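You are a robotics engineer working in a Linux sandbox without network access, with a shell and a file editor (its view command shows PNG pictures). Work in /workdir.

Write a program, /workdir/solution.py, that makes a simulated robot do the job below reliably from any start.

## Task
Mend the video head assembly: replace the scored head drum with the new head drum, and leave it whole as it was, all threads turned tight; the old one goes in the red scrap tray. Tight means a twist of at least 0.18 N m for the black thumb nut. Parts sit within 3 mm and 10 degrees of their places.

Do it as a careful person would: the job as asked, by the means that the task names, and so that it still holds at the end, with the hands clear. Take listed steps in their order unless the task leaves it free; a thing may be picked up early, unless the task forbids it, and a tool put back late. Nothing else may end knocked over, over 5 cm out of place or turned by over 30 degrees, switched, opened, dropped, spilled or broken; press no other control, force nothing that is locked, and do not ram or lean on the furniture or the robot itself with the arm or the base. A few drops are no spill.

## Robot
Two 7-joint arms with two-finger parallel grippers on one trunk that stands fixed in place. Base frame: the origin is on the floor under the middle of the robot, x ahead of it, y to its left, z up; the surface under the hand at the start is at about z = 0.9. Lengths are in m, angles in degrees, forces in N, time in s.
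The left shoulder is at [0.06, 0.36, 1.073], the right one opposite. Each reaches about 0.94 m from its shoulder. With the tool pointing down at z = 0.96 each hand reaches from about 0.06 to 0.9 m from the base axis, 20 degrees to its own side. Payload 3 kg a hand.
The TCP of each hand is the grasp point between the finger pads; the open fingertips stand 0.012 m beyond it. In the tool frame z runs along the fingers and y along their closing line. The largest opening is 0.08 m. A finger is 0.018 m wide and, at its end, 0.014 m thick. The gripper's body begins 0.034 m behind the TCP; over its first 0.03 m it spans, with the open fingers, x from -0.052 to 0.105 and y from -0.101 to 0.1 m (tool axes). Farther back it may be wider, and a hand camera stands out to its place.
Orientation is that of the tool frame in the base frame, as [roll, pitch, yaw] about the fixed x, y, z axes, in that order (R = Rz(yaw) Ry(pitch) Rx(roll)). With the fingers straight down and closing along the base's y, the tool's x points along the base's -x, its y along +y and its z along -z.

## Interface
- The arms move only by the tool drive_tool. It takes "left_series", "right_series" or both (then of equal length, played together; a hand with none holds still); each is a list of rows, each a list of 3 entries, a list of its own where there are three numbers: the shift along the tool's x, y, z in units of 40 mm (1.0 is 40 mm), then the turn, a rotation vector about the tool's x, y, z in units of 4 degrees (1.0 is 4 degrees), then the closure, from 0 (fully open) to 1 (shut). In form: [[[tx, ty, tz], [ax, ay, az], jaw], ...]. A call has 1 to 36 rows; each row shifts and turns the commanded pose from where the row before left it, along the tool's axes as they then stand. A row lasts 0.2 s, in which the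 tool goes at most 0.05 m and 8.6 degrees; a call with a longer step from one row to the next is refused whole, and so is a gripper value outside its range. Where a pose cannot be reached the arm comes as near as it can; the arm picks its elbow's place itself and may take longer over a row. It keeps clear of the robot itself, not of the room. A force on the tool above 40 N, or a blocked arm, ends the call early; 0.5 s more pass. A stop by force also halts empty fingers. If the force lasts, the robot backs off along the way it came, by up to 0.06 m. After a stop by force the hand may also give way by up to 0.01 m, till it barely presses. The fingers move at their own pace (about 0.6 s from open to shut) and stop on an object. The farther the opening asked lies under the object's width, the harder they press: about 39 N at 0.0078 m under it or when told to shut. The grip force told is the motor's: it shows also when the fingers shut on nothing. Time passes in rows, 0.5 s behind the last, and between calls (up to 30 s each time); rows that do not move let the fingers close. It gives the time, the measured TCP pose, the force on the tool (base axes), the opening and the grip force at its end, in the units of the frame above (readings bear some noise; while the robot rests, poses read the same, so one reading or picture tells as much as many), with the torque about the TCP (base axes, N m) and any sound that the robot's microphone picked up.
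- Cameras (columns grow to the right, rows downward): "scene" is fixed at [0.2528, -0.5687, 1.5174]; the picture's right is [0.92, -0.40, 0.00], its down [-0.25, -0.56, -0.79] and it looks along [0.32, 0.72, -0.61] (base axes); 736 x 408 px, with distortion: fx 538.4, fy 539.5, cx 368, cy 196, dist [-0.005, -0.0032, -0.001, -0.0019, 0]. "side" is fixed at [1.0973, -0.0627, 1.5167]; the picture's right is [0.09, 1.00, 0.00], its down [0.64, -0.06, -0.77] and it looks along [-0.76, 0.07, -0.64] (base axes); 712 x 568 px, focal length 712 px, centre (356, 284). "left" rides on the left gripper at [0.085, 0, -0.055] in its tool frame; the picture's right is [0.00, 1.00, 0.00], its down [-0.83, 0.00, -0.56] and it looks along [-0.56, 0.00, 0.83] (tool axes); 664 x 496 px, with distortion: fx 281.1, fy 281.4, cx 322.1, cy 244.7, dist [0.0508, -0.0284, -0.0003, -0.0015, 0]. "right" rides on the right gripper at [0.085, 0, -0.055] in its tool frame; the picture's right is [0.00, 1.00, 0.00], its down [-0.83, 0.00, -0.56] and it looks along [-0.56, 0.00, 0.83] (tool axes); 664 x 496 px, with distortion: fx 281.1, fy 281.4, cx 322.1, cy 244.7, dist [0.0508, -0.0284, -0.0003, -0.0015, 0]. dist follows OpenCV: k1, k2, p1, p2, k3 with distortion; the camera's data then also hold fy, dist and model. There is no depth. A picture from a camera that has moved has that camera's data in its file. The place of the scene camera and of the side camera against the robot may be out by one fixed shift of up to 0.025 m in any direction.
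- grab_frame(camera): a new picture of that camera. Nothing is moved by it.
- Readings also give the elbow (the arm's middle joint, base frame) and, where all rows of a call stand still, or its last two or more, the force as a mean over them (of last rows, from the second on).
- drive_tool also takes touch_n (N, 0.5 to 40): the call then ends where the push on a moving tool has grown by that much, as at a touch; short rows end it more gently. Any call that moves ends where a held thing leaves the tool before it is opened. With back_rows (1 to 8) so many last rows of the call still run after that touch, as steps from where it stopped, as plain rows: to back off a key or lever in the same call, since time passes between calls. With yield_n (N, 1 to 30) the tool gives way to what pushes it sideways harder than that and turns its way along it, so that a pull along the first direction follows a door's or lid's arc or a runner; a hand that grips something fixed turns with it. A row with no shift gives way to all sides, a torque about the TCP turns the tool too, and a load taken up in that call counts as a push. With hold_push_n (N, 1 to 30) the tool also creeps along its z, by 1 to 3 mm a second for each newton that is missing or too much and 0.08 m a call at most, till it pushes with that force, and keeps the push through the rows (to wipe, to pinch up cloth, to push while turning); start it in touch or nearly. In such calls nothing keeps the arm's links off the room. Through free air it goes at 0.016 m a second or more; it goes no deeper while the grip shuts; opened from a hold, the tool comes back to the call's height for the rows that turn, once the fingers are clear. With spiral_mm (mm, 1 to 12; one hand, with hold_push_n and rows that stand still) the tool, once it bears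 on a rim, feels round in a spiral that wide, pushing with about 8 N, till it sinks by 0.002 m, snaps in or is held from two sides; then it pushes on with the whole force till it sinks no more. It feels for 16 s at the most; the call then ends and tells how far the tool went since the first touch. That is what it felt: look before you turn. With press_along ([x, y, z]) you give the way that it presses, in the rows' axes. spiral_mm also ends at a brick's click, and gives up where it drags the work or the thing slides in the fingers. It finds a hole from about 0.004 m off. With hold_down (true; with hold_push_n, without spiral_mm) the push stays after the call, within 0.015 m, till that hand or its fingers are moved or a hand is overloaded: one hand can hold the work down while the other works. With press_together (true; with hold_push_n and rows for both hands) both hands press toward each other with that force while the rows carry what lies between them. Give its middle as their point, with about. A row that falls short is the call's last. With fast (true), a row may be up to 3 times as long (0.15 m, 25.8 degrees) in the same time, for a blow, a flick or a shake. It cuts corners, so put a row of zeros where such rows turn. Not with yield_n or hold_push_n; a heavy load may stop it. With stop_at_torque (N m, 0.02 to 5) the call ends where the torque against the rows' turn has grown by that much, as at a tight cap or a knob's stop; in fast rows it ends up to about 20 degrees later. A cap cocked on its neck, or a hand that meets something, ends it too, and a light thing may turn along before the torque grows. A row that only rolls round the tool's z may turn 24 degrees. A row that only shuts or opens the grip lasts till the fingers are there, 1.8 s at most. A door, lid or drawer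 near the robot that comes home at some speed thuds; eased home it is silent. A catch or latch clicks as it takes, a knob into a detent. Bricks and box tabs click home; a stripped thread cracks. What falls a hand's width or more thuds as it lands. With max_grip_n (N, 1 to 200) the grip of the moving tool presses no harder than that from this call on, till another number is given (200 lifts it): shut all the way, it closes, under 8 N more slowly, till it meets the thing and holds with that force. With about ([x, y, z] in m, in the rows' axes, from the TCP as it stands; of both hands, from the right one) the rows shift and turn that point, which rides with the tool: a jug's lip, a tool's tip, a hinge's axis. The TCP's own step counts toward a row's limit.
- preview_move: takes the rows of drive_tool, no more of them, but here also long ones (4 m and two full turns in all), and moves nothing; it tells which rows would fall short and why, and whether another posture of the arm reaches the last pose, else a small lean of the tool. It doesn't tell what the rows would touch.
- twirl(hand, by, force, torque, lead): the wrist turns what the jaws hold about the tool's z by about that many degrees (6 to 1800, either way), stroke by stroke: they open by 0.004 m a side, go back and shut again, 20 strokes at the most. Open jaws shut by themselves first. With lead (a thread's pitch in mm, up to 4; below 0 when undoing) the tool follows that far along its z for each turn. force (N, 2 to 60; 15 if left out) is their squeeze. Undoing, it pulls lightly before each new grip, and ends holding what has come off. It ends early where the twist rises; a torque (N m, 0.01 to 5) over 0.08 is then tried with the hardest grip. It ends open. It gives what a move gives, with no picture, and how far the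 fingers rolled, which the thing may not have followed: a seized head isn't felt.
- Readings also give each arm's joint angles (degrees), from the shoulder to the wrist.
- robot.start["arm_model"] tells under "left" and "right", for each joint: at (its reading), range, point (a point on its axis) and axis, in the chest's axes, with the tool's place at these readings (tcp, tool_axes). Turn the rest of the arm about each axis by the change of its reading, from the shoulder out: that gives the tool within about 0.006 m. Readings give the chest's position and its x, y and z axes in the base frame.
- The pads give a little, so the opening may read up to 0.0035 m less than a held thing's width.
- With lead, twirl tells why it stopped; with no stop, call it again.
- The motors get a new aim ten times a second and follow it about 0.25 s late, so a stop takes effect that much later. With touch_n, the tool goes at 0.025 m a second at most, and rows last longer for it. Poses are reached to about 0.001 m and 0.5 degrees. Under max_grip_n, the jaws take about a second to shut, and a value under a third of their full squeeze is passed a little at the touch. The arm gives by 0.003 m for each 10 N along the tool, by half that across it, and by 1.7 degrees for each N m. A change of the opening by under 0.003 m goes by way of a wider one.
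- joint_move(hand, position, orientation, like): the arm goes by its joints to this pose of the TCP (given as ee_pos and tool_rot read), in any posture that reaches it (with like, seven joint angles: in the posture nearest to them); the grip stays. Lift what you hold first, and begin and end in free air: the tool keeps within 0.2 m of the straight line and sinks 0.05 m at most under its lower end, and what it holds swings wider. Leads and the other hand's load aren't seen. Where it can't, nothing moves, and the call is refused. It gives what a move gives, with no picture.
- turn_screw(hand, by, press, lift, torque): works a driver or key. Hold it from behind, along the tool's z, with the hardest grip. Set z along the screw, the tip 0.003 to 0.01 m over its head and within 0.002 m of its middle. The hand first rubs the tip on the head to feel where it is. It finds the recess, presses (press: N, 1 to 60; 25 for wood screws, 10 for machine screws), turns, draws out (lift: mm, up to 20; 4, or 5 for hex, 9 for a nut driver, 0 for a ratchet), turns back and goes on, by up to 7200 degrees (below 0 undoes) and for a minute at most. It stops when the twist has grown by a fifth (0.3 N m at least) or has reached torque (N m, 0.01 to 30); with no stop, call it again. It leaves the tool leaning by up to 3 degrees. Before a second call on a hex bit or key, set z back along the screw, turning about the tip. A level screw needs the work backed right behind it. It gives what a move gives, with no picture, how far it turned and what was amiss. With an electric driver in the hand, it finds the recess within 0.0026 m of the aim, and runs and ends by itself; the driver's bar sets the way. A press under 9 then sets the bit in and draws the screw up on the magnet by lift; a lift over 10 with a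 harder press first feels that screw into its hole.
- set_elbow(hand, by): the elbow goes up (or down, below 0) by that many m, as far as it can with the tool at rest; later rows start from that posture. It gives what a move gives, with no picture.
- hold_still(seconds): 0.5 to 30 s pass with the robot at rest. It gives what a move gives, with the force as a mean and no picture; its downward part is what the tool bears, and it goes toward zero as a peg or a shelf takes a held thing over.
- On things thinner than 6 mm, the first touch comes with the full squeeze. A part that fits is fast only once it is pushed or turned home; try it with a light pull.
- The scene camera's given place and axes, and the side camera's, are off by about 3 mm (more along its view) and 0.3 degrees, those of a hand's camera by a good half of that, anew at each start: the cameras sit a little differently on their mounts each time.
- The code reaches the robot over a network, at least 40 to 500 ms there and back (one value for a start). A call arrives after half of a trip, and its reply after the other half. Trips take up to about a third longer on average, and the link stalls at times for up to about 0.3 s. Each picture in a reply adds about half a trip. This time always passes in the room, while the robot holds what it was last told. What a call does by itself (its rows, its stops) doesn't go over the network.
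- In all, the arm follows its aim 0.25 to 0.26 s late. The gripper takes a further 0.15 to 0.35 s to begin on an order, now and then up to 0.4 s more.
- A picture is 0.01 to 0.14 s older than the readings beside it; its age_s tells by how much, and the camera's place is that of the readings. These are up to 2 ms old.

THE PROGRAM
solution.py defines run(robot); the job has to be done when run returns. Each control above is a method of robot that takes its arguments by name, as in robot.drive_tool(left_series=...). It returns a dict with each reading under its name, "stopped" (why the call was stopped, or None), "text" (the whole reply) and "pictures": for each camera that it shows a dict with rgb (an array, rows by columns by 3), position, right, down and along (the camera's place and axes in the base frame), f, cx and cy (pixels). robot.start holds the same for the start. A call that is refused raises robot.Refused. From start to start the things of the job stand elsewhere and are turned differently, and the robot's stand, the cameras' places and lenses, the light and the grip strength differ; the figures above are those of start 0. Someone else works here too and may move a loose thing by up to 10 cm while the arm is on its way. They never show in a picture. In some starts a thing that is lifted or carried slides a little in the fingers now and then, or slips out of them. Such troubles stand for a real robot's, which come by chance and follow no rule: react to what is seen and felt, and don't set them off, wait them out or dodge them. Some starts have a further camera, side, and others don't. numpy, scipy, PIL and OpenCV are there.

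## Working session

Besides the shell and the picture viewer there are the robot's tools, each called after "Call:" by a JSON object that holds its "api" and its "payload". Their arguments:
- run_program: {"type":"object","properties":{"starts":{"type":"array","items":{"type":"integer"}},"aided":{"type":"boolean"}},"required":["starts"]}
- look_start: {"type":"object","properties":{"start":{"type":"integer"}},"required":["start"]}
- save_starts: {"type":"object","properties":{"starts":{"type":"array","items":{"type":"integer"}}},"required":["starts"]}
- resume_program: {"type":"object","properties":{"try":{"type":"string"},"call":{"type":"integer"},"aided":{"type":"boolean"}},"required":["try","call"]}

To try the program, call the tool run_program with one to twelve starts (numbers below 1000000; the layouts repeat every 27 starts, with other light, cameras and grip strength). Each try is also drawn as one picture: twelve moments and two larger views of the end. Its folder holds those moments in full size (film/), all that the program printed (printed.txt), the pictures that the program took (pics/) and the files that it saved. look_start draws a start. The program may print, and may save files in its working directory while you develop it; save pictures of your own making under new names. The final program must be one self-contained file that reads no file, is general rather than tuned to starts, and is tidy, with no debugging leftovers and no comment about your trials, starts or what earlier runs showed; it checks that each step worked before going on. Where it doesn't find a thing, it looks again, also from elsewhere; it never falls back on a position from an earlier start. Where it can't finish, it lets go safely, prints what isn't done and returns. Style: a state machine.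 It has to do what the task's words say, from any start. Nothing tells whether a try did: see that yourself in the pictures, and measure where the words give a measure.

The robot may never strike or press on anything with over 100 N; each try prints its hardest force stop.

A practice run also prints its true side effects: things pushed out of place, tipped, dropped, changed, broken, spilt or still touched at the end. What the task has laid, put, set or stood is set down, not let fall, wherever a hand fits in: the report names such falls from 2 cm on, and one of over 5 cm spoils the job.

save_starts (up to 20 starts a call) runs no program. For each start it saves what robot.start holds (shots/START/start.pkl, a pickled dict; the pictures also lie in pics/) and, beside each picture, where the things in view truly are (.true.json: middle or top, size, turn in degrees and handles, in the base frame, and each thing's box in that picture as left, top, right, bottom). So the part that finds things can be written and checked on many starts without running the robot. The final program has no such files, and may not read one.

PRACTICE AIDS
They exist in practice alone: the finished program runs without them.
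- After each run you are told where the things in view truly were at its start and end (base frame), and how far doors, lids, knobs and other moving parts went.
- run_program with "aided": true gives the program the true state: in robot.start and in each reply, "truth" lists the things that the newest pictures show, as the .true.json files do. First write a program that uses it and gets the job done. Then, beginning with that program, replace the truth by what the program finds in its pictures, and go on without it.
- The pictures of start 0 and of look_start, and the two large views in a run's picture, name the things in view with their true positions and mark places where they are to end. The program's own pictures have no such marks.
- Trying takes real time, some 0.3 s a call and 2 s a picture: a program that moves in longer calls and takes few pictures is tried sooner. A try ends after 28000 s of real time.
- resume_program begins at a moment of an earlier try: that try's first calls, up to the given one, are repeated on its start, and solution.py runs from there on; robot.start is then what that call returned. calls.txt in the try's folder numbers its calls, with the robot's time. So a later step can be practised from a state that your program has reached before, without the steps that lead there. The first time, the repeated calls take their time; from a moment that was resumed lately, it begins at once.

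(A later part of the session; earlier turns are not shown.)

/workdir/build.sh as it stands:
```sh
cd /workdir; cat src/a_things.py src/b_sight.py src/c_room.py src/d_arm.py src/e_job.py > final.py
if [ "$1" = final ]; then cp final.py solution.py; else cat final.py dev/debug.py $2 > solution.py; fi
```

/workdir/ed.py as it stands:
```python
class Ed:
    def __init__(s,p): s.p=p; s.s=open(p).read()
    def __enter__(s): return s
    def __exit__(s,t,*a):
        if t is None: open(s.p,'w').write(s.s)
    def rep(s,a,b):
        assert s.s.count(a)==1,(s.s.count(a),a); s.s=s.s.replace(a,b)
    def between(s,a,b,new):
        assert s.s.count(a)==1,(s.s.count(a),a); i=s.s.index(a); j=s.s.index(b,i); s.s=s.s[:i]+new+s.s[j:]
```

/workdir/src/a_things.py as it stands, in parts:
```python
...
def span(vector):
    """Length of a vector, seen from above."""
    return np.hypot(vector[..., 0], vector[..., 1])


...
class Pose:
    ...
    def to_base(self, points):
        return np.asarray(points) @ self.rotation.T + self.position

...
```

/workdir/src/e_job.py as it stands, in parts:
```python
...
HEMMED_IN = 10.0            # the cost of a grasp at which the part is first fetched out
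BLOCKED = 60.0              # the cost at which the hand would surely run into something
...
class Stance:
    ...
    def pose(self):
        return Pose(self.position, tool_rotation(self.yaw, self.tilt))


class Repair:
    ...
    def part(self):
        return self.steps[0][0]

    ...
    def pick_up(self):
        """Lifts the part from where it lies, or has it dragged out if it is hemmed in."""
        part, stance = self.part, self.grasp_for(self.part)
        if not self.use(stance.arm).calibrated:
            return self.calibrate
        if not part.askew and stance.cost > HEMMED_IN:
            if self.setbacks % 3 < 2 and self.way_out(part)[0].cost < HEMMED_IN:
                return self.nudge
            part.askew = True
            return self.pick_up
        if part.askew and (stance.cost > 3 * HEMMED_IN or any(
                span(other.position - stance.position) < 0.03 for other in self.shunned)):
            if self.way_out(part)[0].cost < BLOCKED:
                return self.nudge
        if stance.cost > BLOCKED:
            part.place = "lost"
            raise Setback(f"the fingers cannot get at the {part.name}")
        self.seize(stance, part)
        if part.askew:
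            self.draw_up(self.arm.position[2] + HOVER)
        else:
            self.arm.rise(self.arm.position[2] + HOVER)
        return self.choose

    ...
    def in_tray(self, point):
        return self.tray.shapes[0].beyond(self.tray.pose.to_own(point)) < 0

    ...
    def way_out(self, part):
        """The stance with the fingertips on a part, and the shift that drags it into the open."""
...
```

```bash
cd /workdir && cat src/a_things.py src/c_room.py src/d_arm.py
```

```text
"""Replaces the scored drum of the video head assembly with the new one.

The hand cameras find every thing by matching a small model of it. A state machine strips
the stand, scraps the old drum and builds the stack up again, checking each step by sight
and by touch. Lengths are in m, angles in degrees, forces in N.
"""
from dataclasses import dataclass, replace
from functools import cache
from itertools import product

import cv2
import numpy as np
from scipy.spatial.transform import Rotation

BENCH = 0.9
UP = np.array([0.0, 0.0, 1.0])
SIDE = {"left": 1, "right": -1}


def turned(yaw):
    return Rotation.from_euler("z", yaw, degrees=True).as_matrix()


def wrap(angle, period=360):
    return (angle + period / 2) % period - period / 2


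def heading(vector):
    return np.degrees(np.arctan2(vector[..., 1], vector[..., 0]))


def span(vector):
    """Length of a vector, seen from above."""
    return np.hypot(vector[..., 0], vector[..., 1])


def grid(*values):
    """All combinations of the values, one flat array for each."""
    return [axis.ravel() for axis in np.meshgrid(*values)]


# ---------------------------------------------------------------------------- the things

WOOD = (145, 110, 75)
TEAL = (54, 73, 82)
PAPER = (190, 178, 165)
SILVER = (150, 142, 135)
GREEN = (48, 95, 53)
BROWN = (112, 84, 66)
BRASS = (160, 112, 24)
BLACK = (28, 26, 27)
ORANGE = (200, 98, 42)
COPPER = (195, 125, 75)
RED = (112, 32, 28)
CLOTH = (73, 95, 120)
DULL = (105, 95, 82)        # between the wood and the stand's plate


@dataclass(frozen=True)
class Shape:
    """An upright cylinder (size: radius) or box (size: two half lengths); a mark if flat."""
    size: tuple
    low: float
    high: float
    colour: tuple = None
    around: tuple = None        # the colour beside it, where its outline is plain to see
    at: tuple = (0.0, 0.0)
    shiny: bool = False         # then any change of colour counts as its outline
    sharp: bool = False         # then its upright sides belong to its outline
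    wall: float = 1.0           # its thickness, if it is hollow

    def raised(self, height, x=0.0):
        return replace(self, low=self.low + height, high=self.high + height,
                       at=(self.at[0] + x, self.at[1]))

    def upended(self, height):
        return replace(self, low=height - self.high, high=height - self.low)

    @cache
    def outline(self, step=0.0015):
        """Points around the shape, anticlockwise from above, and their outward directions."""
        if len(self.size) == 1:
            angles = np.linspace(0, 2 * np.pi, max(20, int(6.3 * self.size[0] / step)), False)
            out = np.c_[np.cos(angles), np.sin(angles)]
            return self.at + self.size[0] * out, out
        points, out = [], []
        for axis, sign in ((0, 1), (1, 1), (0, -1), (1, -1)):
            half = self.size[1 - axis] - 0.0015
            along = np.linspace(-half, half, int(2 * half / step) + 2)
            normal = sign * np.eye(2)[axis]
            onward = normal[::-1] * [-1, 1]
            points.append(self.at + self.size[axis] * normal + np.outer(along, onward))
            out.append(np.tile(normal, (len(along), 1)))
        return np.vstack(points), np.vstack(out)

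    def beyond(self, points):
        """How far points lie outside its outline; below 0 inside."""
        offset = points[..., :2] - self.at
        if len(self.size) == 1:
            return span(offset) - self.size[0]
        return np.max(np.abs(offset) - self.size, axis=-1)

    def hides(self, eye, points, inset=0.0008):
        """Which of the points lie behind this shape for an eye."""
        rays = points - eye
        rays = np.where(np.abs(rays) < 1e-9, 1e-9, rays)
        start = eye[:2] - self.at
        faces = np.array([[self.high - inset], [self.low + inset]]) - eye[2]
        first, last = np.clip(np.sort(faces / rays[:, 2], axis=0), 0, 1)
        if len(self.size) == 1:
            length = span(rays) ** 2
            middle = -rays[:, :2] @ start / length
            half = middle ** 2 - (start @ start - (self.size[0] - inset) ** 2) / length
            root = np.sqrt(np.maximum(half, 0))
            return (half > 0) & (np.maximum(first, middle - root) < np.minimum(last, middle + root))
        reach = (np.array(self.size) - inset) * np.sign(rays[:, :2])
        enter, leave = (-reach - start) / rays[:, :2], (reach - start) / rays[:, :2]
        return np.maximum(first, enter.max(1)) < np.minimum(last, leave.min(1))


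@dataclass
class Pose:
    """Where the middle of a thing's foot is, and how the thing is turned."""
    position: np.ndarray
    rotation: np.ndarray

    @staticmethod
    def upright(position, yaw=0.0):
        return Pose(np.array(position, float), turned(yaw))

    @property
    def yaw(self):
        return heading(self.rotation[:, 0])

    @property
    def lean(self):
        return np.degrees(np.arccos(np.clip(self.rotation[2, 2], -1, 1)))

    def to_base(self, points):
        return np.asarray(points) @ self.rotation.T + self.position

    def to_own(self, points):
        return (points - self.position) @ self.rotation

    def turned_about(self, point, rotation):
        """The pose after a turn in its own axes about one of its own points."""
        return self.carrying(Pose(point - rotation @ point, rotation))

    def carrying(self, inner):
        return Pose(self.to_base(inner.position), self.rotation @ inner.rotation)

    def relative(self, outer):
        return Pose(outer.to_own(self.position), outer.rotation.T @ self.rotation)


@dataclass(eq=False)
class Thing:
    name: str
    shapes: list                # its body comes first
    face: float                 # height of the face by which it is searched for
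    period: float = 0           # the turn after which it looks the same; 0 if it is round
    width: float = 0.0          # between the fingers
    seat: tuple = None          # its place on the stand
    signs: tuple = ()           # height, colour and radius of patches that give it away
    proof: float = 0.0          # the share of its outline that must show once it has fallen
    reversible: bool = False    # whether it may stay upside down
    place: str = "bench"        # bench, stand, hand, tray or lost
    askew: bool = False         # it has fallen, and must be set straight on the open bench
    pose: Pose = None

    @property
    def height(self):
        return max(shape.high for shape in self.shapes)

    @property
    def middle(self):
        """The middle of its body, in its own frame."""
        return (self.shapes[0].low + self.shapes[0].high) / 2 * UP

    @property
    def hull(self):
        """Points along the lower and upper rims of its shapes, in its own frame."""
        return np.array([[*point, z] for shape in self.shapes if shape.high > shape.low
                         for point in shape.outline(0.005)[0] for z in (shape.low, shape.high)])

    def disarray(self, up):
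        """A cost for letting it go with this direction of its own upward: the work that is left
        once it has come to rest on the nearest face, and the doubt which face that will be."""
        x, y, z = np.moveaxis(up, -1, 0)
        up = np.stack([x, np.abs(y), z] if self.period else [0 * x, np.hypot(x, y), z], axis=-1)
        faces, work = np.array([UP, [0, 1, 0], [1, 0, 0], -UP]), np.array([0, 3, 5, 6])
        angles = np.degrees(np.arccos(np.clip(up @ faces.T, -1, 1)))
        return np.min(work + 0.05 * angles + 0.2 * np.maximum(angles - 30, 0), axis=-1)

    def turn_over(self):
        """Calls its upper side the lower one."""
        self.pose = Pose(self.pose.to_base(self.height * UP), self.pose.rotation * [1, -1, -1])
        self.signs = [(self.height - height, *look) for height, *look in self.signs]
        self.shapes = [shape.upended(self.height) for shape in self.shapes]


POST = -0.052
PIN = 0.0155
SPINDLE_TOP = 0.092
HUB = Shape((0.027,), 0.03, 0.05)


def make_drum(name, colour, **more):
    shapes = [Shape((0.0275,), 0, 0.016, SILVER),
              Shape((0.0244,), 0.016, 0.016, colour, SILVER),
              Shape((0.008,), 0.016, 0.016, SILVER, colour),
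              Shape((0.0043,), 0.016, 0.016, BLACK, SILVER),
              Shape((0.028,), 0, 0, SILVER, WOOD, shiny=True),
              Shape((0.0043,), 0, 0, BLACK, SILVER)]
    signs = [(0.016, colour, 0.022), (0.016, None, 0.004), (0, None, 0.004)]
    return Thing(name, shapes, face=0.016, width=0.054, seat=(0, 0, 0.05), signs=signs,
                 proof=0.83, **more)


def make_things():
    return dict(
        stand=Thing("stand", [
            Shape((0.065, 0.0549), 0.0049, 0.0162, TEAL, WOOD, at=(-0.003, 0)),
            Shape((0.0582, 0.0101), 0.0179, 0.0179, PAPER, TEAL, at=(-0.003, -0.0421)),
            HUB,
            Shape((0.004,), 0.05, SPINDLE_TOP),
            Shape((0.007,), 0.016, SPINDLE_TOP, at=(POST, 0))], face=0.017, period=360),
        tray=Thing("scrap tray", [Shape((0.0487, 0.0487), 0.002, 0.025, RED, WOOD, wall=0.004)],
                   face=0.014, period=90),
        old=make_drum("scored drum", BROWN, reversible=True, place="stand"),
        new=make_drum("new drum", GREEN),
        flywheel=Thing("flywheel", [
            Shape((0.0208,), 0, 0.012, BRASS, WOOD, sharp=True),
            Shape((0.0043,), 0.012, 0.012, BLACK, BRASS),
            Shape((0.0043,), 0, 0, BLACK, BRASS)],
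            face=0.012, width=0.041, seat=(0, 0, 0.066), signs=[(0.006, BRASS, 0.02)],
            proof=0.58, reversible=True, place="stand"),
        nut=Thing("thumb nut", [
            Shape((0.0125,), 0.0035, 0.0137, BLACK, DULL, sharp=True),
            Shape((0.0078,), 0, 0.0035, BLACK, DULL)],
            face=0.009, width=0.025, seat=(0, 0, 0.078), signs=[(0.0086, BLACK, 0.0125)],
            proof=0.64, place="stand"),
        brush=Thing("brush arm", [
            Shape((0.01, 0.01), 0.001, 0.02, ORANGE, WOOD, sharp=True),
            Shape((0.0235, 0.0039), 0.016, 0.0183, COPPER, WOOD, at=(0.0335, 0), shiny=True)],
            face=0.017, period=360, width=0.02, seat=(POST, 0, 0.081),
            signs=[(0.01, ORANGE, 0.011)], proof=0.69, place="stand"))


# ---------------------------------------------------------------------- room for the hand

def box_points(xs, ys, zs, step=0.008):
    """Points on the underside and the two x faces of a box in the tool's frame."""
    axes = [np.linspace(a, b, int(np.ceil((b - a) / step)) + 1) for a, b in (xs, ys, zs)]
    points = np.stack(np.meshgrid(*axes, indexing="ij"), axis=-1)
    return np.vstack([face.reshape(-1, 3) for face in (points[0], points[-1], points[:, :, -1])])


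PALM = np.vstack([box_points((-0.024, 0.024), (-0.103, 0.103), (-0.058, -0.034)),
                  box_points((-0.032, 0.032), (-0.103, 0.103), (-0.1, -0.06), 0.015),
                  box_points((-0.054, -0.03), (-0.017, 0.017), (-0.085, -0.04)),
                  box_points((0.03, 0.075), (-0.006, 0.006), (-0.07, -0.06)),
                  box_points((0.072, 0.112), (-0.014, 0.014), (-0.08, -0.044)),
                  box_points((-0.048, 0.048), (-0.04, 0.04), (-0.22, -0.1), 0.025)])
FINGER = np.vstack([box_points((-0.009, 0.009), (0, 0.015), (-0.004, 0.012), 0.005),
                    box_points((-0.01, 0.01), (0.008, 0.022), (-0.016, -0.01), 0.005),
                    box_points((-0.011, 0.011), (0.014, 0.028), (-0.034, -0.02), 0.005)])

WRIST = np.array([0.09 * turned(yaw) @ [np.sin(slope), 0, -np.cos(slope)]
                  for yaw in range(0, 360, 30) for slope in (0.3, 0.7, 1.2)])


def hand_points(opening, closing_on=None):
    """Points on the hand; also on its pads once they have closed on a width, if one is given."""
    finger = FINGER + [0, opening / 2, 0]
    if closing_on:
        finger = np.vstack([finger, FINGER[FINGER[:, 1] == 0] + [0, closing_on / 2 + 0.002, 0]])
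    return np.vstack([PALM, finger, finger * [1, -1, 1]])


class Room:
    """How high things may stand on the bench: space is free where wood shows through it."""

    CELL = 0.004
    XS, YS = np.arange(0.3, 1.1, CELL), np.arange(-0.8, 0.8, CELL)
    LEVELS = np.arange(0, 0.11, 0.012)

    def __init__(self):
        self.ground = plane(self.XS, self.YS, BENCH)
        self.free = np.zeros((len(self.LEVELS),) + self.ground.shape[:2], bool)
        self.seen, self.bare = np.zeros((2,) + self.ground.shape[:2])
        self.edge = self.XS[0]

    def carve(self, view):
        wood = view.like_wood(view.rgb, 0.06, 0.09)
        low = wood | view.hued(RED, 40) | view.hued(CLOTH, 13)
        wood, low = (cv2.erode(np.uint8(mask), np.ones((5, 5))) > 0 for mask in (wood, low))
        for level, free in zip(self.LEVELS, self.free):
            free[~free] = view.shows(self.ground[~free] + level * UP, low if level > 0.02 else wood)
        self.seen += view.shows(self.ground)
        self.bare += view.shows(self.ground, wood)

    def find_edge(self, inside):
        """Follows the wood from a point on the bench back to the bench's front edge."""
        share = self.bare.sum(axis=1) / np.maximum(self.seen.sum(axis=1), 1)
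        front = self.XS <= inside[0]
        self.edge = self.XS[front & (share < 0.25 * share[front].max())].max(initial=self.XS[0])
        self.edge = min(self.edge, inside[0] - 0.04)
        self.free[:, self.XS < self.edge + 0.02] = True

    def forget(self, thing):
        """Takes a thing out of the fixed surroundings; its model stands in for it."""
        self.free[:, thing.shapes[0].beyond(thing.pose.to_own(self.ground)) < 0.02] = True

    def block(self, point):
        """Notes that something low was felt at a point."""
        self.free[:3, span(self.ground - point) < 0.04] = False

    def heights(self, things, highest=0.11):
        """The height of the things on each cell, and of the surroundings up to the highest."""
        heights = np.where(self.free.any(axis=0), self.LEVELS[self.free.argmax(axis=0)], highest)
        heights = np.minimum(heights, highest)
        for thing in things:
            near = span(self.ground - thing.pose.position) < 0.1
            own, local = thing.pose.to_own(self.ground[near]), heights[near]
            for shape in thing.shapes:
                top = thing.pose.position[2] + shape.high - BENCH
                beyond = shape.beyond(own)
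                local = np.maximum(local, top * ((beyond < 0.001) & (beyond > -shape.wall)))
            heights[near] = local
        return heights.astype(np.float32)

    @classmethod
    def widened(cls, heights, margin, lift=0.0):
        size = 2 * round(margin / cls.CELL) + 1
        wide = cv2.dilate(heights, cv2.getStructuringElement(cv2.MORPH_ELLIPSE, (size, size)))
        return wide + lift * (wide > 0)

    @classmethod
    def space(cls, taken, points):
        """How far points are from the nearest cell that is taken."""
        return cls.CELL * cls.at(cv2.distanceTransform(np.uint8(~taken), cv2.DIST_L2, 5), points)

    @classmethod
    def at(cls, grid, points):
        cells = np.round((points[..., :2] - [cls.XS[0], cls.YS[0]]) / cls.CELL).astype(int)
        cells = np.clip(cells, 0, np.array(grid.shape) - 1)
        return grid[cells[..., 0], cells[..., 1]]


def crowding_of(heights):
    """A measure of how closely points come to what stands on the bench: 1 for each that may
    graze it, and more for each that hits it."""
    zones = ((heights, 2), (Room.widened(heights, 0.004), 1),
             (Room.widened(heights, 0.016, 0.005), 0.02))

    def crowding(points):
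        height = points[..., 2] - BENCH
        return sum(weight * np.sum(height < Room.at(zone, points), axis=-1)
                   for zone, weight in zones)
    return crowding


# ------------------------------------------------------------------------------- the arms

WIDE = 0.08                 # the largest opening
REACH = 0.717               # from the shoulder to the wrist
WRIST_TURN = (-195, 105)    # the left tool's yaw against the arm's direction; right mirrored
GRIP, HARD_GRIP = 30, 50
ROW_SHIFT, ROW_TURN = 0.04, 7.5


class Setback(Exception):
    """A step went wrong in a way that another attempt may put right."""


def tool_rotation(yaw, tilt=0.0):
    """Fingers down; the camera looks toward yaw, and the fingers lean that way by tilt."""
    angles = np.stack(np.broadcast_arrays(yaw, np.negative(tilt)), axis=-1)
    return Rotation.from_euler("ZY", angles, degrees=True).as_matrix() * [-1, 1, -1]


class Arm:
    def __init__(self, robot, name, readings):
        self.robot, self.name = robot, name
        self.readings = readings            # shared by both arms
        self.side = SIDE[name]
        self.shoulder = np.array([0.06, 0.36 * self.side, 1.073])
        self.posture = self.reading("joint angles")
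        self.mount = np.zeros(6)
        self.calibrated = self.resting = False
        self.jaw = 0.0
        self.part = self.hold = None        # what it holds, and how, in the tool's frame
        self.girth = 0.0                    # the width of that between the fingers

    def reading(self, key):
        return np.array(self.readings[f"{self.name}_{key}"], float)

    @property
    def position(self):
        return self.reading("ee_pos")

    @property
    def pose(self):
        rotation = Rotation.from_euler("xyz", self.reading("tool_rot"), degrees=True)
        return Pose(self.position, rotation.as_matrix())

    @property
    def yaw(self):
        """The tool's yaw, counted on past a half turn as the last joint has it."""
        rough = self.bearing(self.position) + self.side * self.reading("joint angles")[6]
        return rough + wrap(heading(self.pose.rotation[:, 1]) - 90 - rough)

    @property
    def tilt(self):
        return np.degrees(np.arctan2(-self.pose.rotation[2, 0], -self.pose.rotation[2, 2]))

    @property
    def opening(self):
        return float(self.reading("gripper_width"))

    @property
    def wound_up(self):
        """Whether the shoulder has turned so far round that it may come to its end."""
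        return abs(self.reading("joint angles")[0]) > 90

    def bearing(self, position):
        return heading(position - self.shoulder)

    def wrist(self, position, yaw, tilt):
        """Where the wrist has to be for this pose of the tool."""
        along = tool_rotation(yaw, tilt)[..., 2]
        flange = position - 0.207 * along
        outward = np.cross(np.cross(along, flange - self.shoulder), along)
        return flange - 0.088 * outward / np.linalg.norm(outward, axis=-1, keepdims=True)

    def stretch(self, position, yaw, tilt):
        return np.linalg.norm(self.wrist(position, yaw, tilt) - self.shoulder, axis=-1)

    def body(self, points, positions, yaws, tilts):
        """For each pose of the tool: where points that ride with it are, and the wrist's hull."""
        riding = points @ tool_rotation(yaws, tilts).transpose(0, 2, 1) + positions[:, None]
        return np.hstack([riding, self.wrist(positions, yaws, tilts)[:, None] + WRIST])

    def strain(self, position, yaw, tilt):
        """A cost that rises near the limits of reach and wrist, and is infinite beyond."""
        stretch = self.stretch(position, yaw, tilt)
        turn = self.side * (yaw - self.bearing(position))
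        spare = np.minimum(turn - WRIST_TURN[0], WRIST_TURN[1] - turn)
        outward = tilt * np.cos(np.radians(turn))       # far that way the wrist turns over
        cost = (np.maximum(stretch - REACH + 0.025, 0) * 80 + np.maximum(30 - spare, 0) * 0.01
                + np.maximum(outward - 30, 0) * 0.1)
        return np.where((stretch < REACH) & (spare > 0) & (outward < 45), cost, np.inf)

    def within_reach(self, position, yaw, tilt):
        """The position, drawn toward the shoulder as far as is needed to reach it."""
        inward = (self.shoulder - position) * [1, 1, 0]
        options = position + np.outer(np.arange(0, 0.3, 0.002), inward / span(inward))
        return options[np.argmax(self.stretch(options, yaw, tilt) < REACH)]

    def load(self):
        """Points on what it holds, in the tool's frame."""
        return self.hold.to_base(self.part.hull) if self.part else np.zeros((0, 3))

    def call(self, control, **arguments):
        """Runs a control, takes its readings and makes sure that a held part is still held."""
        reply = getattr(self.robot, control)(**arguments)
        self.readings.update(reply)
        if self.part and "held thing" in (reply["stopped"] or ""):
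            self.readings.update(self.robot.hold_still(seconds=1.0))
        if self.part:
            self.part.pose = self.pose.carrying(self.hold)
            if self.opening < self.girth - 0.008:
                part, self.part = self.part, None
                part.place = "lost"
                raise Setback(f"the {part.name} slipped out of the fingers")
        return reply["stopped"]

    def rows(self, way, step=ROW_SHIFT):
        """Rows that lead from the present pose through (position, yaw, tilt) waypoints."""
        rows, rotation = [], self.pose.rotation
        last = np.r_[self.position, self.yaw, self.tilt]
        for position, yaw, tilt in way:
            change = np.r_[position, yaw, tilt] - last
            count = int(max(np.linalg.norm(change[:3]) / step, span(change[3:]) / ROW_TURN)) + 1
            for _ in range(count):
                last = last + change / count
                turn = Rotation.from_matrix(rotation.T @ tool_rotation(*last[3:]))
                turn = turn.as_rotvec(degrees=True)
                turn *= min(1, 8.4 / max(np.linalg.norm(turn), 1e-9))
                rows.append([(change[:3] @ rotation / count / 0.04).tolist(), (turn / 4).tolist(),
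                             self.jaw])
                rotation = rotation @ Rotation.from_rotvec(turn, degrees=True).as_matrix()
        return rows

    def still(self, count):
        return [[[0, 0, 0], [0, 0, 0], self.jaw]] * count

    def drive(self, rows, **options):
        """Plays rows; gives the reason if they were stopped."""
        for first in range(0, len(rows), 36):
            series = {f"{self.name}_series": rows[first:first + 36]}
            stopped = self.call("drive_tool", **series, **options)
            if stopped:
                return stopped
        return None

    def move(self, position, yaw=None, tilt=None, step=ROW_SHIFT, **options):
        yaw, tilt = self.yaw if yaw is None else yaw, self.tilt if tilt is None else tilt
        return self.drive(self.rows([(position, yaw, tilt)], step), **options)

    def settle(self, position, yaw, tilt, tolerance=0.0006):
        """Moves to a pose close by and corrects until the tool stands there."""
        for _ in range(4):
            if (np.linalg.norm(self.position - position) < tolerance
                    and np.hypot(self.yaw - yaw, self.tilt - tilt) < 0.6):
                return
            self.move(position, yaw, tilt, step=0.015)
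        if np.linalg.norm(self.position - position) > 0.003:
            raise Setback(f"the {self.name} hand does not get to its place")

    def rise(self, height, step=0.015, **options):
        """Goes straight up to a height, if it is below that."""
        if self.position[2] < height - 0.002:
            above = self.within_reach(np.r_[self.position[:2], height], self.yaw, self.tilt)
            return self.move(above, step=step, **options)
        return None

    def unwind(self):
        """Takes the arm back to its first posture, with the tool ending where it is."""
        self.call("joint_move", hand=self.name, position=self.position.tolist(),
                  orientation=self.reading("tool_rot").tolist(), like=self.posture.tolist())

    def press(self, force, rows=None, **options):
        """Pushes straight down with a set force."""
        if abs(self.tilt) > 2:
            options["press_along"] = (-UP @ self.pose.rotation).tolist()
        return self.drive(rows or self.still(10), hold_push_n=force, **options)

    def sink(self, force):
        """Pushes down until the tool goes no deeper."""
        for _ in range(6):
            height = self.position[2]
            self.press(force)
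            if height - self.position[2] < 0.0007:
                return

    def open(self, opening):
        self.part = None
        self.jaw = float(np.clip(1 - opening / WIDE, 0, 1))
        if abs(self.opening - min(opening, WIDE)) > 0.003:
            self.drive(self.still(1))

    def shut(self, force=GRIP):
        self.jaw = 1.0
        self.drive(self.still(1), max_grip_n=force)

    def look(self):
        picture = self.robot.grab_frame(camera=self.name)["pictures"][self.name]
        screen = (self.part.shapes, self.part.pose, 0.003) if self.part else None
        return View(picture, self.mount, self.opening, screen)
```

```bash
cd /workdir && cat src/b_sight.py; cat dev/x_drop3.py; cat dev/x_drop2.py
```

```text
# ---------------------------------------------------------------------------------- sight

# Brightness and two colour differences; colour counts for more, as shadows change it less.
OPPONENT = np.array([[0.28, 0.28, 0.28], [1.2, -1.2, 0.0], [0.5, 0.5, -1.0]], np.float32)


def opponent(rgb):
    return 150 * np.log1p(np.asarray(rgb, np.float32) / 40) @ OPPONENT.T


class View:
    """A picture of a hand camera, balanced on the wood of the bench."""

    def __init__(self, picture, mount, opening, screen=None):
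        self.picture = picture
        self.mount = mount          # shift and turn of the camera, shared by a hand's views
        self.screen = screen        # (shapes, pose, margin) of a thing that is in the way
        rgb = cv2.GaussianBlur(picture["rgb"].astype(np.float32), (0, 0), 0.7)
        rows, columns = np.indices(rgb.shape[:2])
        gap = picture["f"] * (opening / 2 - 0.005) / 0.105
        self.clear = (rows < 316) | ((np.abs(columns - picture["cx"]) < gap) & (rows < 462))
        self.rgb = rgb * self.balance(rgb[self.clear & self.like_wood(rgb, 0.1, 0.14)])
        self.colours = opponent(self.rgb)

    @staticmethod
    def balance(beige):
        """Gains that give the wood its usual colour. The floor is beige too, but paler."""
        if len(beige) < 3000:
            return 1
        paleness = beige[:, 2] / beige[:, 0]
        counts, bounds = np.histogram(paleness, np.arange(0.36, 0.68, 0.01))
        counts = np.convolve(counts, np.ones(5), "same")
        first = bounds[np.argmax(counts > min(0.4 * counts.max(), 15000))]
        wood = beige[(paleness > first - 0.02) & (paleness < first + 0.07)]
        return np.float32(WOOD) / np.median(wood, axis=0)

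    @staticmethod
    def like_wood(rgb, green, blue):
        red = np.maximum(rgb[..., 0], 1)
        return ((red > 45) & (np.abs(rgb[..., 1] / red - WOOD[1] / WOOD[0]) < green)
                & (np.abs(rgb[..., 2] / red - WOOD[2] / WOOD[0]) < blue))

    def hued(self, colour, tolerance):
        return span(self.colours[..., 1:] - opponent(colour)[1:]) < tolerance

    def camera(self, mount=None):
        mount = self.mount if mount is None else mount
        axes = np.column_stack([self.picture[key] for key in ("right", "down", "along")])
        return Pose(self.picture["position"] + axes @ mount[:3],
                    axes @ Rotation.from_rotvec(mount[3:]).as_matrix())

    def project(self, points, mount=None):
        """The pixels of points in the base frame; far outside for those out of sight."""
        picture = self.picture
        local = self.camera(mount).to_own(points)
        depth = np.maximum(local[..., 2], 1e-3)
        x, y = local[..., 0] / depth, local[..., 1] / depth
        k1, k2, p1, p2, k3 = picture.get("dist", np.zeros(5))
        square = np.minimum(x * x + y * y, 2.4)
        gain = 1 + square * (k1 + square * (k2 + square * k3))
        u = x * gain + 2 * p1 * x * y + p2 * (square + 2 * x * x)
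        v = y * gain + 2 * p2 * x * y + p1 * (square + 2 * y * y)
        pixels = np.stack([picture["f"] * u + picture["cx"],
                           picture.get("fy", picture["f"]) * v + picture["cy"]], axis=-1)
        return np.where((square < 2.4)[..., None], pixels, -1e3)

    @staticmethod
    def sample(image, pixels):
        return cv2.remap(image, pixels.astype(np.float32), None, cv2.INTER_LINEAR)

    def shows(self, points, mask=None):
        """Which points fall into the picture, clear of the hand and inside the mask."""
        flat = points.reshape(-1, 3)
        mask = self.clear if mask is None else mask & self.clear
        u, v = np.round(self.project(flat)).astype(int).T
        seen = (u > 2) & (v > 2) & (u < mask.shape[1] - 3) & (v < mask.shape[0] - 3)
        seen[seen] = mask[v[seen], u[seen]]
        if self.screen:
            shapes, pose, margin = self.screen
            seen &= ~hidden(shapes, pose.to_own(self.camera().position), pose.to_own(flat), -margin)
        return seen.reshape(points.shape[:-1])


def hidden(shapes, eye, points, inset=0.0008):
    behind = np.zeros(len(points), bool)
    for shape in shapes:
        if shape.high > shape.low:
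            behind |= shape.hides(eye, points, inset)
    return behind


def silhouette(shape, eye):
    """Points on the outline of a shape as an eye sees it, and the outline's direction there."""
    rim, out = shape.outline()
    bevel = min(0.0005, (shape.high - shape.low) / 2)
    facing = np.sum((eye[:2] - rim) * out, axis=1) > 0
    onward = np.c_[-out[:, 1], out[:, 0], np.zeros(len(out))]
    points, along = [], []
    for z, open_face, sign in ((shape.high - bevel, eye[2] > shape.high, 1),
                               (shape.low + bevel, eye[2] < shape.low, -1)):
        edge = facing != open_face
        points.append(np.c_[rim[edge], np.full(edge.sum(), z)])
        along.append(onward[edge] * (sign if open_face else -sign))
    for k in np.flatnonzero(facing != np.roll(facing, 1)) if shape.sharp else ():
        corner = rim[k] if len(shape.size) == 1 else (
            shape.at + (out[k] + out[k - 1]) * (np.array(shape.size) - bevel / 2))
        heights = np.arange(shape.low + 0.002, shape.high - 0.001, 0.001)
        points.append([[*corner, z] for z in heights])
        along.append(np.tile(-UP if facing[k] else UP, (len(points[-1]), 1)))
    return np.vstack(points), np.vstack(along)


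def visible_edges(shapes, pose, view):
    """The outline points that a view shows (in the thing's frame), the outline's direction
    there and the change of colour that is expected across it."""
    eye = pose.to_own(view.camera().position)
    parts = [np.zeros((0, 9))]
    for shape in shapes:
        turned_away = shape.low == shape.high and (eye[2] > shape.high) != (shape.high > 0)
        if shape.around and not turned_away:
            points, along = silhouette(shape, eye)
            change = opponent(shape.colour) - opponent(shape.around)
            change *= 0 if shape.shiny else 1 / np.linalg.norm(change)
            alike = [other for other in shapes if other is not shape
                     and other.colour == shape.colour and shape.high > shape.low]
            plain = ~hidden(alike, eye, 2 * points - eye) & ~hidden(shapes, eye, points)
            parts.append(np.c_[points, along, np.tile(change, (len(points), 1))][plain])
    edges = np.vstack(parts)
    edges = edges[view.shows(pose.to_base(edges[:, :3]))]
    return edges[:, :3], edges[:, 3:6], edges[:, 6:]


def trace_edges(shapes, pose, view, reach, mount=None):
    """Looks across each outline for the expected change of colour, within reach pixels."""
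    points, along, change = visible_edges(shapes, pose, view)
    if not len(points):
        return points, np.zeros((0, 2)), np.zeros((0, 2)), np.zeros(0, bool)
    pixels = view.project(pose.to_base(points), mount)
    tangent = view.project(pose.to_base(points + 1e-4 * along), mount) - pixels
    normal = np.c_[-tangent[:, 1], tangent[:, 0]] / np.maximum(span(tangent), 1e-9)[:, None]
    steps = np.arange(-reach - 1.5, reach + 1.6, 0.5)
    profile = view.sample(view.colours, pixels[:, None] + steps[None, :, None] * normal[:, None])
    jump = profile[:, :-4] - profile[:, 4:]
    size = np.linalg.norm(jump, axis=2)
    strength = np.where(change.any(axis=1)[:, None], np.einsum("nkc,nc->nk", jump, change), size)
    inner = strength[:, 1:-1]
    peak = ((inner >= strength[:, :-2]) & (inner > strength[:, 2:]) & (inner > 9)
            & (inner > 0.5 * size[:, 1:-1]))
    offsets = steps[3:-3]
    best = np.argmax(peak * np.sqrt(np.abs(inner)) * (1 - 0.5 * (offsets / reach) ** 2), axis=1)
    before, top, after = (strength[np.arange(len(best)), best + k] for k in range(3))
    shift = offsets[best] + 0.25 * (after - before) / np.maximum(2 * top - before - after, 1e-6)
    return points, normal, pixels + shift[:, None] * normal, peak.any(axis=1)


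# How far a fit may be expected to go: shifts in m, then turns in radians.
FLAT = np.array([0.02, 0.02, 0, 0, 0, 0.3])
RAISED = np.array([0.02, 0.02, 0.01, 0, 0, 0.3])
FREE = np.array([0.02, 0.02, 0.01, 0.1, 0.1, 0.3])
LOOSE = np.array([0.02, 0.02, 0.02, 0.4, 0.4, 0.4])
CONVINCING = 0.5            # the share of its outline by which a thing counts as found
LIKELY = 0.65               # the share that is enough where a fallen part is expected
PLAIN = 0.72                # the share that leaves no doubt
MOUNT = np.array([0.002, 0.002, 0.003, 0.003, 0.003, 0.003])


@dataclass
class Match:
    pose: Pose
    mount: np.ndarray
    found: int                  # outline points that lie on an edge in the pictures
    shown: int                  # outline points that the pictures should show

    @property
    def share(self):
        return self.found / max(self.shown, 40)

    @property
    def support(self):
        return self.found - 0.4 * self.shown


def glance(shapes, pose, views):
    """How well a model lies on the pictures as it is."""
    found = np.concatenate([trace_edges(shapes, pose, view, 4)[3] for view in views])
    return Match(pose, views[0].mount, found.sum(), len(found))


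def fit(shapes, pose, views, freedom=FLAT, calibrate=False, reaches=(12, 8, 5, 3, 2, 2)):
    """Moves a model, and the camera's mount if asked, until the outlines fit the pictures."""
    spread = np.r_[freedom, MOUNT * calibrate]
    free = np.flatnonzero(spread)
    start = views[0].mount.copy()
    values = np.r_[np.zeros(6), start * calibrate]

    def posed(v):
        return Pose(pose.position + v[:3], Rotation.from_rotvec(v[3:6]).as_matrix() @ pose.rotation)

    def misses(v):
        model, mount = posed(v), v[6:] if calibrate else None
        return np.concatenate([
            np.sum((view.project(model.to_base(points), mount) - pixels) * normal, axis=1)
            for view, (points, normal, pixels, _) in zip(views, traces)])

    for reach in reaches:
        mount = values[6:] if calibrate else None
        traces = [trace_edges(shapes, posed(values), view, reach, mount) for view in views]
        found = np.concatenate([trace[3] for trace in traces])
        if found.sum() < 20:
            return Match(pose, start, 0, len(found))
        error, step = misses(values), np.zeros(len(free))
        slopes = np.column_stack([misses(values + 1e-3 * spread * np.eye(12)[k]) - error
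                                  for k in free]) / 1e-3
        for _ in range(6):
            weight = 0.25 * found / (1 + ((error + slopes @ step) / (0.4 * reach)) ** 2) ** 2
            step = -np.linalg.solve(slopes.T * weight @ slopes + np.eye(len(free)),
                                    slopes.T * weight @ error + values[free] / spread[free])
        values[free] += step * spread[free]
    return Match(posed(values), values[6:] if calibrate else start,
                 np.sum(found & (np.abs(misses(values)) < 1.5)), len(found))


def plane(xs, ys, z):
    x, y = np.meshgrid(xs, ys, indexing="ij")
    return np.dstack([x, y, np.full_like(x, z)])


def likely_poses(thing, view, centre, radius):
    """Poses at which the thing, drawn from above, resembles a view laid flat on its face."""
    shapes = [shape for shape in thing.shapes if shape.colour and shape.high]
    size = max(span(shape.outline()[0]).max() for shape in shapes) + 0.008
    cell = np.clip(size / 22, 0.0015, 0.004)
    ticks = np.arange(-int(size / cell), int(size / cell) + 1) * cell
    around = np.arange(-radius - size, radius + size, cell)
    ground = plane(centre[0] + around, centre[1] + around, BENCH + thing.face)
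    seen = view.shows(ground)
    rows, columns = (np.flatnonzero(seen.any(axis=axis)) for axis in (1, 0))
    if min(len(rows), len(columns)) < 3:
        return []
    crop = tuple(slice(max(index[0] - len(ticks), 0), index[-1] + len(ticks))
                 for index in (rows, columns))
    ground, seen = ground[crop], seen[crop]
    flat = view.sample(view.colours, view.project(ground))
    flat[~seen] = opponent(WOOD)
    yaws = np.arange(0, thing.period, 10) if thing.period else [0]
    scores = []
    for yaw in yaws:
        points = plane(ticks, ticks, 0) @ turned(yaw)
        drawing = np.tile(opponent(WOOD), (len(ticks), len(ticks), 1))
        for shape in shapes:
            drawing[shape.beyond(points) <= 0] = opponent(shape.colour)
        scores.append(cv2.matchTemplate(flat, drawing, cv2.TM_CCOEFF_NORMED))
    scores = np.array(scores)
    middles = ground[len(ticks) // 2:, len(ticks) // 2:][:scores.shape[1], :scores.shape[2]]
    scores *= seen[len(ticks) // 2:, len(ticks) // 2:][:scores.shape[1], :scores.shape[2]]
    poses = []
    while len(poses) < 5 and scores.max() > 0.35:
        k, i, j = np.unravel_index(scores.argmax(), scores.shape)
        poses.append(Pose.upright([*middles[i, j, :2], BENCH], yaws[k]))
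        alike = np.abs(wrap(np.array(yaws) - yaws[k], thing.period or 360)) < 60
        scores[alike] *= span(middles - middles[i, j]) > 0.6 * size
    return poses


def search(thing, shapes, views, centre, radius, allowed):
    """The pose of a thing that the views bear out best, or None."""
    tried, best, most = [], None, 0
    for view in views:
        for guess in likely_poses(thing, view, centre, radius):
            if not allowed(guess) or any(
                    span(guess.position - other.position) < 0.008
                    and abs(wrap(guess.yaw - other.yaw, thing.period or 1)) < 8 for other in tried):
                continue
            first = fit(shapes, guess, [view])
            if first.share < CONVINCING:
                continue
            tried.append(first.pose)
            matches = [fit(shapes, first.pose, [other], reaches=(8, 4, 2)) for other in views]
            support = sum(max(match.support, -0.1 * match.shown) for match in matches)
            if support > most and (not thing.seat or has_colour(thing, first.pose, view)):
                best, most = max(matches, key=lambda match: match.found).pose, support
    return best


def likeness(view, colour):
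    """How nearly each pixel has a colour, whatever the light; how dark it is if none is given."""
    if colour is None:
        return -view.colours[..., 0] / 100
    offset = (view.colours - opponent(colour)) * np.float32([0.3, 1, 1])
    scale = 22 + 0.2 * np.linalg.norm(opponent(colour)[1:])
    return np.exp(-np.sum(offset ** 2, axis=2) / scale ** 2)


def patches(views, spots, colour, radius):
    """Those of the spots at which the views agree best on a round patch of this colour."""
    total, seen_by = np.zeros((2, len(spots)))
    circle = np.array([turned(angle)[0, :2] for angle in range(0, 360, 45)])
    for view in views:
        seen = view.shows(spots)
        size = radius * view.picture["f"] / view.camera().to_own(spots[seen])[:, 2, None, None]
        like = cv2.GaussianBlur(likeness(view, colour), (0, 0), 1.0)
        pixels, last = view.project(spots[seen])[:, None], np.array(like.shape[::-1]) - 1
        rings = (np.clip(np.round(pixels + k * size * circle), 0, last) for k in (0.45, 1.6))
        inner, outer = (like.T[tuple(ring.astype(int).T)] for ring in rings)
        contrast = inner.mean(axis=0) - np.sort(outer, axis=0)[4:].mean(axis=0)
        total[seen] += np.sqrt(np.maximum(contrast, 0))
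        seen_by += seen
    scores = total / np.maximum(seen_by, 2.5)
    for _ in range(5):
        best = spots[scores.argmax()]
        yield best
        scores[np.linalg.norm(spots - best, axis=1) < max(1.4 * radius, 0.012)] = 0


def search_fallen(part, views, spots, allowed, guesses):
    """The match that the views bear out best, among the guessed poses and all turns at the
    spots; or None."""
    chance = np.random.default_rng(0)
    twins = Rotation.create_group("O" if part.period else "D1").as_matrix()
    rolls = Rotation.from_euler("x", np.c_[0:181:90 if part.period else 30], degrees=True)
    turns = [turned(yaw) @ roll for roll in rolls.as_matrix()
             for yaw in range(0, 360, 20 if part.period else 30 if abs(roll[2, 2]) < 0.99 else 360)]

    def ranked(matches, count):
        matches = [match for match in matches if allowed(match.pose)]
        return sorted(matches, key=lambda match: -match.support)[:count]

    def fitted(poses, count):
        glances = [glance(part.shapes, pose, views) for pose in poses]
        glances.sort(key=lambda match: -match.support)
        return [fit(part.shapes, match.pose, views, LOOSE, reaches=(12, 7, 4, 2))
                for match in glances[:count]]

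    def shaken(pose):
        turn = Rotation.from_rotvec(chance.normal(0, 0.25, 3)).as_matrix()
        pose = pose.turned_about(part.middle, turn)
        return Pose(pose.position + chance.normal(0, [0.004, 0.004, 0.007]), pose.rotation)

    matches = fitted(guesses, len(guesses))
    for height, colour, radius in part.signs:
        for spot in patches(views, spots, colour, radius):
            poses = [Pose(spot - height * turn[:, 2], turn) for turn in turns
                     if turn[2, 2] * (height - part.middle[2]) > -1e-3]
            matches += ranked(fitted(poses, 4), 1)
    for count in (4, 3, 2, 1):
        matches = ranked(matches, count)
        for k, match in enumerate(matches):
            others = fitted([match.pose.turned_about(part.middle, twin) for twin in twins], 3)
            if match.share < PLAIN:
                others += fitted([shaken(match.pose) for _ in range(40)], 5)
            matches[k], = ranked([match] + others, 1)
    return matches[0] if matches and matches[0].share > CONVINCING else None


def has_colour(thing, pose, view):
    """Whether the top of a part at this pose shows about its own hue."""
    shape = next(shape for shape in thing.shapes if shape.around and shape.high)
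    rim = shape.outline()[0]
    points = pose.to_base(np.c_[shape.at + 0.8 * (rim - shape.at), np.full(len(rim), shape.high)])
    points = points[view.shows(points)]
    if not len(points):
        return False
    colour = np.median(view.sample(view.rgb, view.project(points)[None])[0], axis=0)
    hues = [opponent(rgb)[1:] for rgb in (colour, shape.colour)]
    return np.linalg.norm(hues[0] - hues[1]) < 33 + 0.3 * np.linalg.norm(hues[1])


def hole_turn(pose, views):
    """Turns a drum's pose so that its x axis points at the hole for the pin, if that shows."""
    angles = np.arange(360)
    way = np.c_[np.cos(np.radians(angles)), np.sin(np.radians(angles)), np.zeros(360)]
    points = pose.to_base((PIN + np.linspace(-0.002, 0.002, 5))[:, None, None] * way + 0.016 * UP)
    odd = np.zeros(360)
    for view in views:
        if view.shows(points).all():
            ring = view.sample(view.colours, view.project(points)).mean(axis=0)
            beside = (np.roll(ring, 22, axis=0), np.roll(ring, -22, axis=0))
            odd += np.min([np.linalg.norm(ring - other, axis=1) for other in beside], axis=0)
    near = np.abs(wrap(angles[:, None] - angles))
    odd_near = (near <= 10) @ odd / 21
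    peak = odd_near.argmax()
    if odd_near[peak] < max(8, 1.6 * odd_near[near[peak] > 45].max()):
        return None
    weight = np.clip(odd - 0.3 * odd_near[peak], 0, 0.5 * odd_near[peak]) * (near[peak] <= 20)
    angle = peak + np.average(wrap(angles - peak), weights=weight)
    return Pose(pose.position, pose.rotation @ turned(angle))



# practice only: the scored drum is let go over the tray; the run ends after the scrap step
_travel=Repair.travel; _I=dict(n=0)
def _dropping(j,stance,hover=0.0):
    arm=stance.arm; part=arm.part
    if part is not j.old or j.goal!='tray' or _I['n'] or span(stance.position-j.tray.pose.position)>0.02: return _travel(j,stance,hover)
    rng=np.random.default_rng(int(abs(j.robot.start['left_ee_pos'][0])*1e6)+1); _I['n']=1
    d=j.stand.pose.position-j.tray.pose.position; d=turned(rng.uniform(-30,30))@d/span(d)*rng.uniform(0.03,0.055)
    _travel(j,replace(stance,position=stance.position+d),hover)
    arm.open(0.075); part.place='lost'
    raise Setback(f'INJECTED drop of the {part.name} at {span(d)*1000:.0f}')
Repair.travel=_dropping
_init=Repair.__init__
def _short(j,r):
    _init(j,r); del j.steps[4:]
Repair.__init__=_short

# practice only: the fingers are opened on the way, to exercise the recovery
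_travel=Repair.travel; _I=dict(n={},rng=None)
def _dropping(j,stance,hover=0.0):
    arm=stance.arm; part=arm.part
    if _I['rng'] is None: _I['rng']=np.random.default_rng(int(abs(j.robot.start['left_ee_pos'][0])*1e6)+1)
    rng=_I['rng']
    if not part or part.askew or _I['n'].get(part.name,0)>=1 or sum(_I['n'].values())>=4 or rng.random()>(0.7 if part is not j.flywheel and part is not j.old else 0.3): return _travel(j,stance,hover)
    drive=arm.drive
    def cut(rows,**o):
        p=arm.position.copy(); R=arm.pose.rotation; ps=[]
        for r in rows:
            p=p+R@np.array(r[0])*0.04; R=R@Rotation.from_rotvec(np.array(r[1])*4,degrees=True).as_matrix(); ps.append(p)
        ps=np.array(ps); d=span(ps-j.stand.pose.position); ok=np.flatnonzero((d>0.025)&(d<0.11))
        if not len(ok) or not arm.part or span(ps[-1]-ps[0])<0.04: return drive(rows,**o)
        k=max(rng.choice(ok)-2,0); jaw=1-(part.width+0.02)/0.08
        out=[[r[0],r[1],jaw if i>=k else 1.0] for i,r in enumerate(rows[:k+5])]
        arm.part=None; arm.jaw=jaw; drive(out,**o); _I['n'][part.name]=1
        part.pose=arm.pose.carrying(arm.hold); part.place='lost'
        raise Setback(f'INJECTED drop of the {part.name}')
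    arm.drive=cut
    try: return _travel(j,stance,hover)
    finally: del arm.drive
Repair.travel=_dropping
```

```bash
cd /workdir && PYTHONPATH=. python3 - <<'EOF'
from ed import Ed
with Ed('src/e_job.py') as e:
    e.rep("""        if part.askew and (stance.cost > 3 * HEMMED_IN or any(
                span(other.position - stance.position) < 0.03 for other in self.shunned)):
            if self.way_out(part)[0].cost < BLOCKED:
                return self.nudge
""","""        on_tray_wall = self.in_tray(part.pose.to_base(part.middle)) and part.pose.lean < 60
        tried = any(span(other.position - stance.position) < 0.03 for other in self.shunned)
        if part.askew and (stance.cost > 3 * HEMMED_IN or tried or part is self.old and on_tray_wall):
            if self.way_out(part)[0].cost < BLOCKED:
                return self.nudge
""")
EOF
awk 'length>100 {print FILENAME": "FNR}' src/*.py; sed -n 325,346p src/e_job.py
```

```text
src/e_job.py: 181
            if HUB.beyond(own) < 0 and own[2] < HUB.high:
                return False
        return middle[0] > self.room.edge and not any(
            np.linalg.norm(other.pose.to_base(other.middle) - middle) < 0.011
            for other in self.standing(thing) if thing.seat and other.seat)

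    def keyed(self, thing, pose, views):
        """The pose with the yaw that matters for fitting the thing; None if that is not seen."""
        return hole_turn(pose, views) if thing is self.new else pose

    def seek(self, thing, views, centre, radius):
        """The pose of an upright thing on the bench near a point, or None."""
        return search(thing, self.model(thing), views, centre, radius,
                      lambda pose: self.vacant(pose, thing))

    def locate(self, thing, view):
        """Finds a thing in a fresh view; a setback if it is not close to where it was."""
        before = thing.pose
        match = fit(self.model(thing), before, [view])
        if match.share > PLAIN or not self.spot(thing, [view], before.position, 0.15):
            if match.share < CONVINCING:
                thing.place = "lost"
```

```bash
cd /workdir && PYTHONPATH=. python3 - <<'EOF'
from ed import Ed
with Ed('src/e_job.py') as e:
    e.between("""        on_tray_wall = self.in_tray""","""        if stance.cost > BLOCKED:""","""        on_tray_wall = (part is self.old and part.pose.lean < 60
                        and self.in_tray(part.pose.to_base(part.middle)))
        tried = any(span(other.position - stance.position) < 0.03 for other in self.shunned)
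        if part.askew and (stance.cost > 3 * HEMMED_IN or tried or on_tray_wall):
            if self.way_out(part)[0].cost < BLOCKED:
                return self.nudge
""")
EOF
sed -n 168,198p src/e_job.py; awk 'length>100 {print FILENAME": "FNR}' src/*.py; sh build.sh debug dev/x_drop3.py; python3 -c "import solution"
```

```text
    def pick_up(self):
        """Lifts the part from where it lies, or has it dragged out if it is hemmed in."""
        part, stance = self.part, self.grasp_for(self.part)
        if not self.use(stance.arm).calibrated:
            return self.calibrate
        if not part.askew and stance.cost > HEMMED_IN:
            if self.setbacks % 3 < 2 and self.way_out(part)[0].cost < HEMMED_IN:
                return self.nudge
            part.askew = True
            return self.pick_up
        on_tray_wall = (part is self.old and part.pose.lean < 60
                        and self.in_tray(part.pose.to_base(part.middle)))
        tried = any(span(other.position - stance.position) < 0.03 for other in self.shunned)
        if part.askew and (stance.cost > 3 * HEMMED_IN or tried or on_tray_wall):
            if self.way_out(part)[0].cost < BLOCKED:
                return self.nudge
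        if stance.cost > BLOCKED:
            part.place = "lost"
            raise Setback(f"the fingers cannot get at the {part.name}")
        self.seize(stance, part)
        if part.askew:
            self.draw_up(self.arm.position[2] + HOVER)
        else:
            self.arm.rise(self.arm.position[2] + HOVER)
        return self.choose

    def nudge(self):
        """Drags a part that the fingers cannot get around into the open, under their tips."""
        stance, shift = self.way_out(self.part)
        arm = self.use(stance.arm)
```

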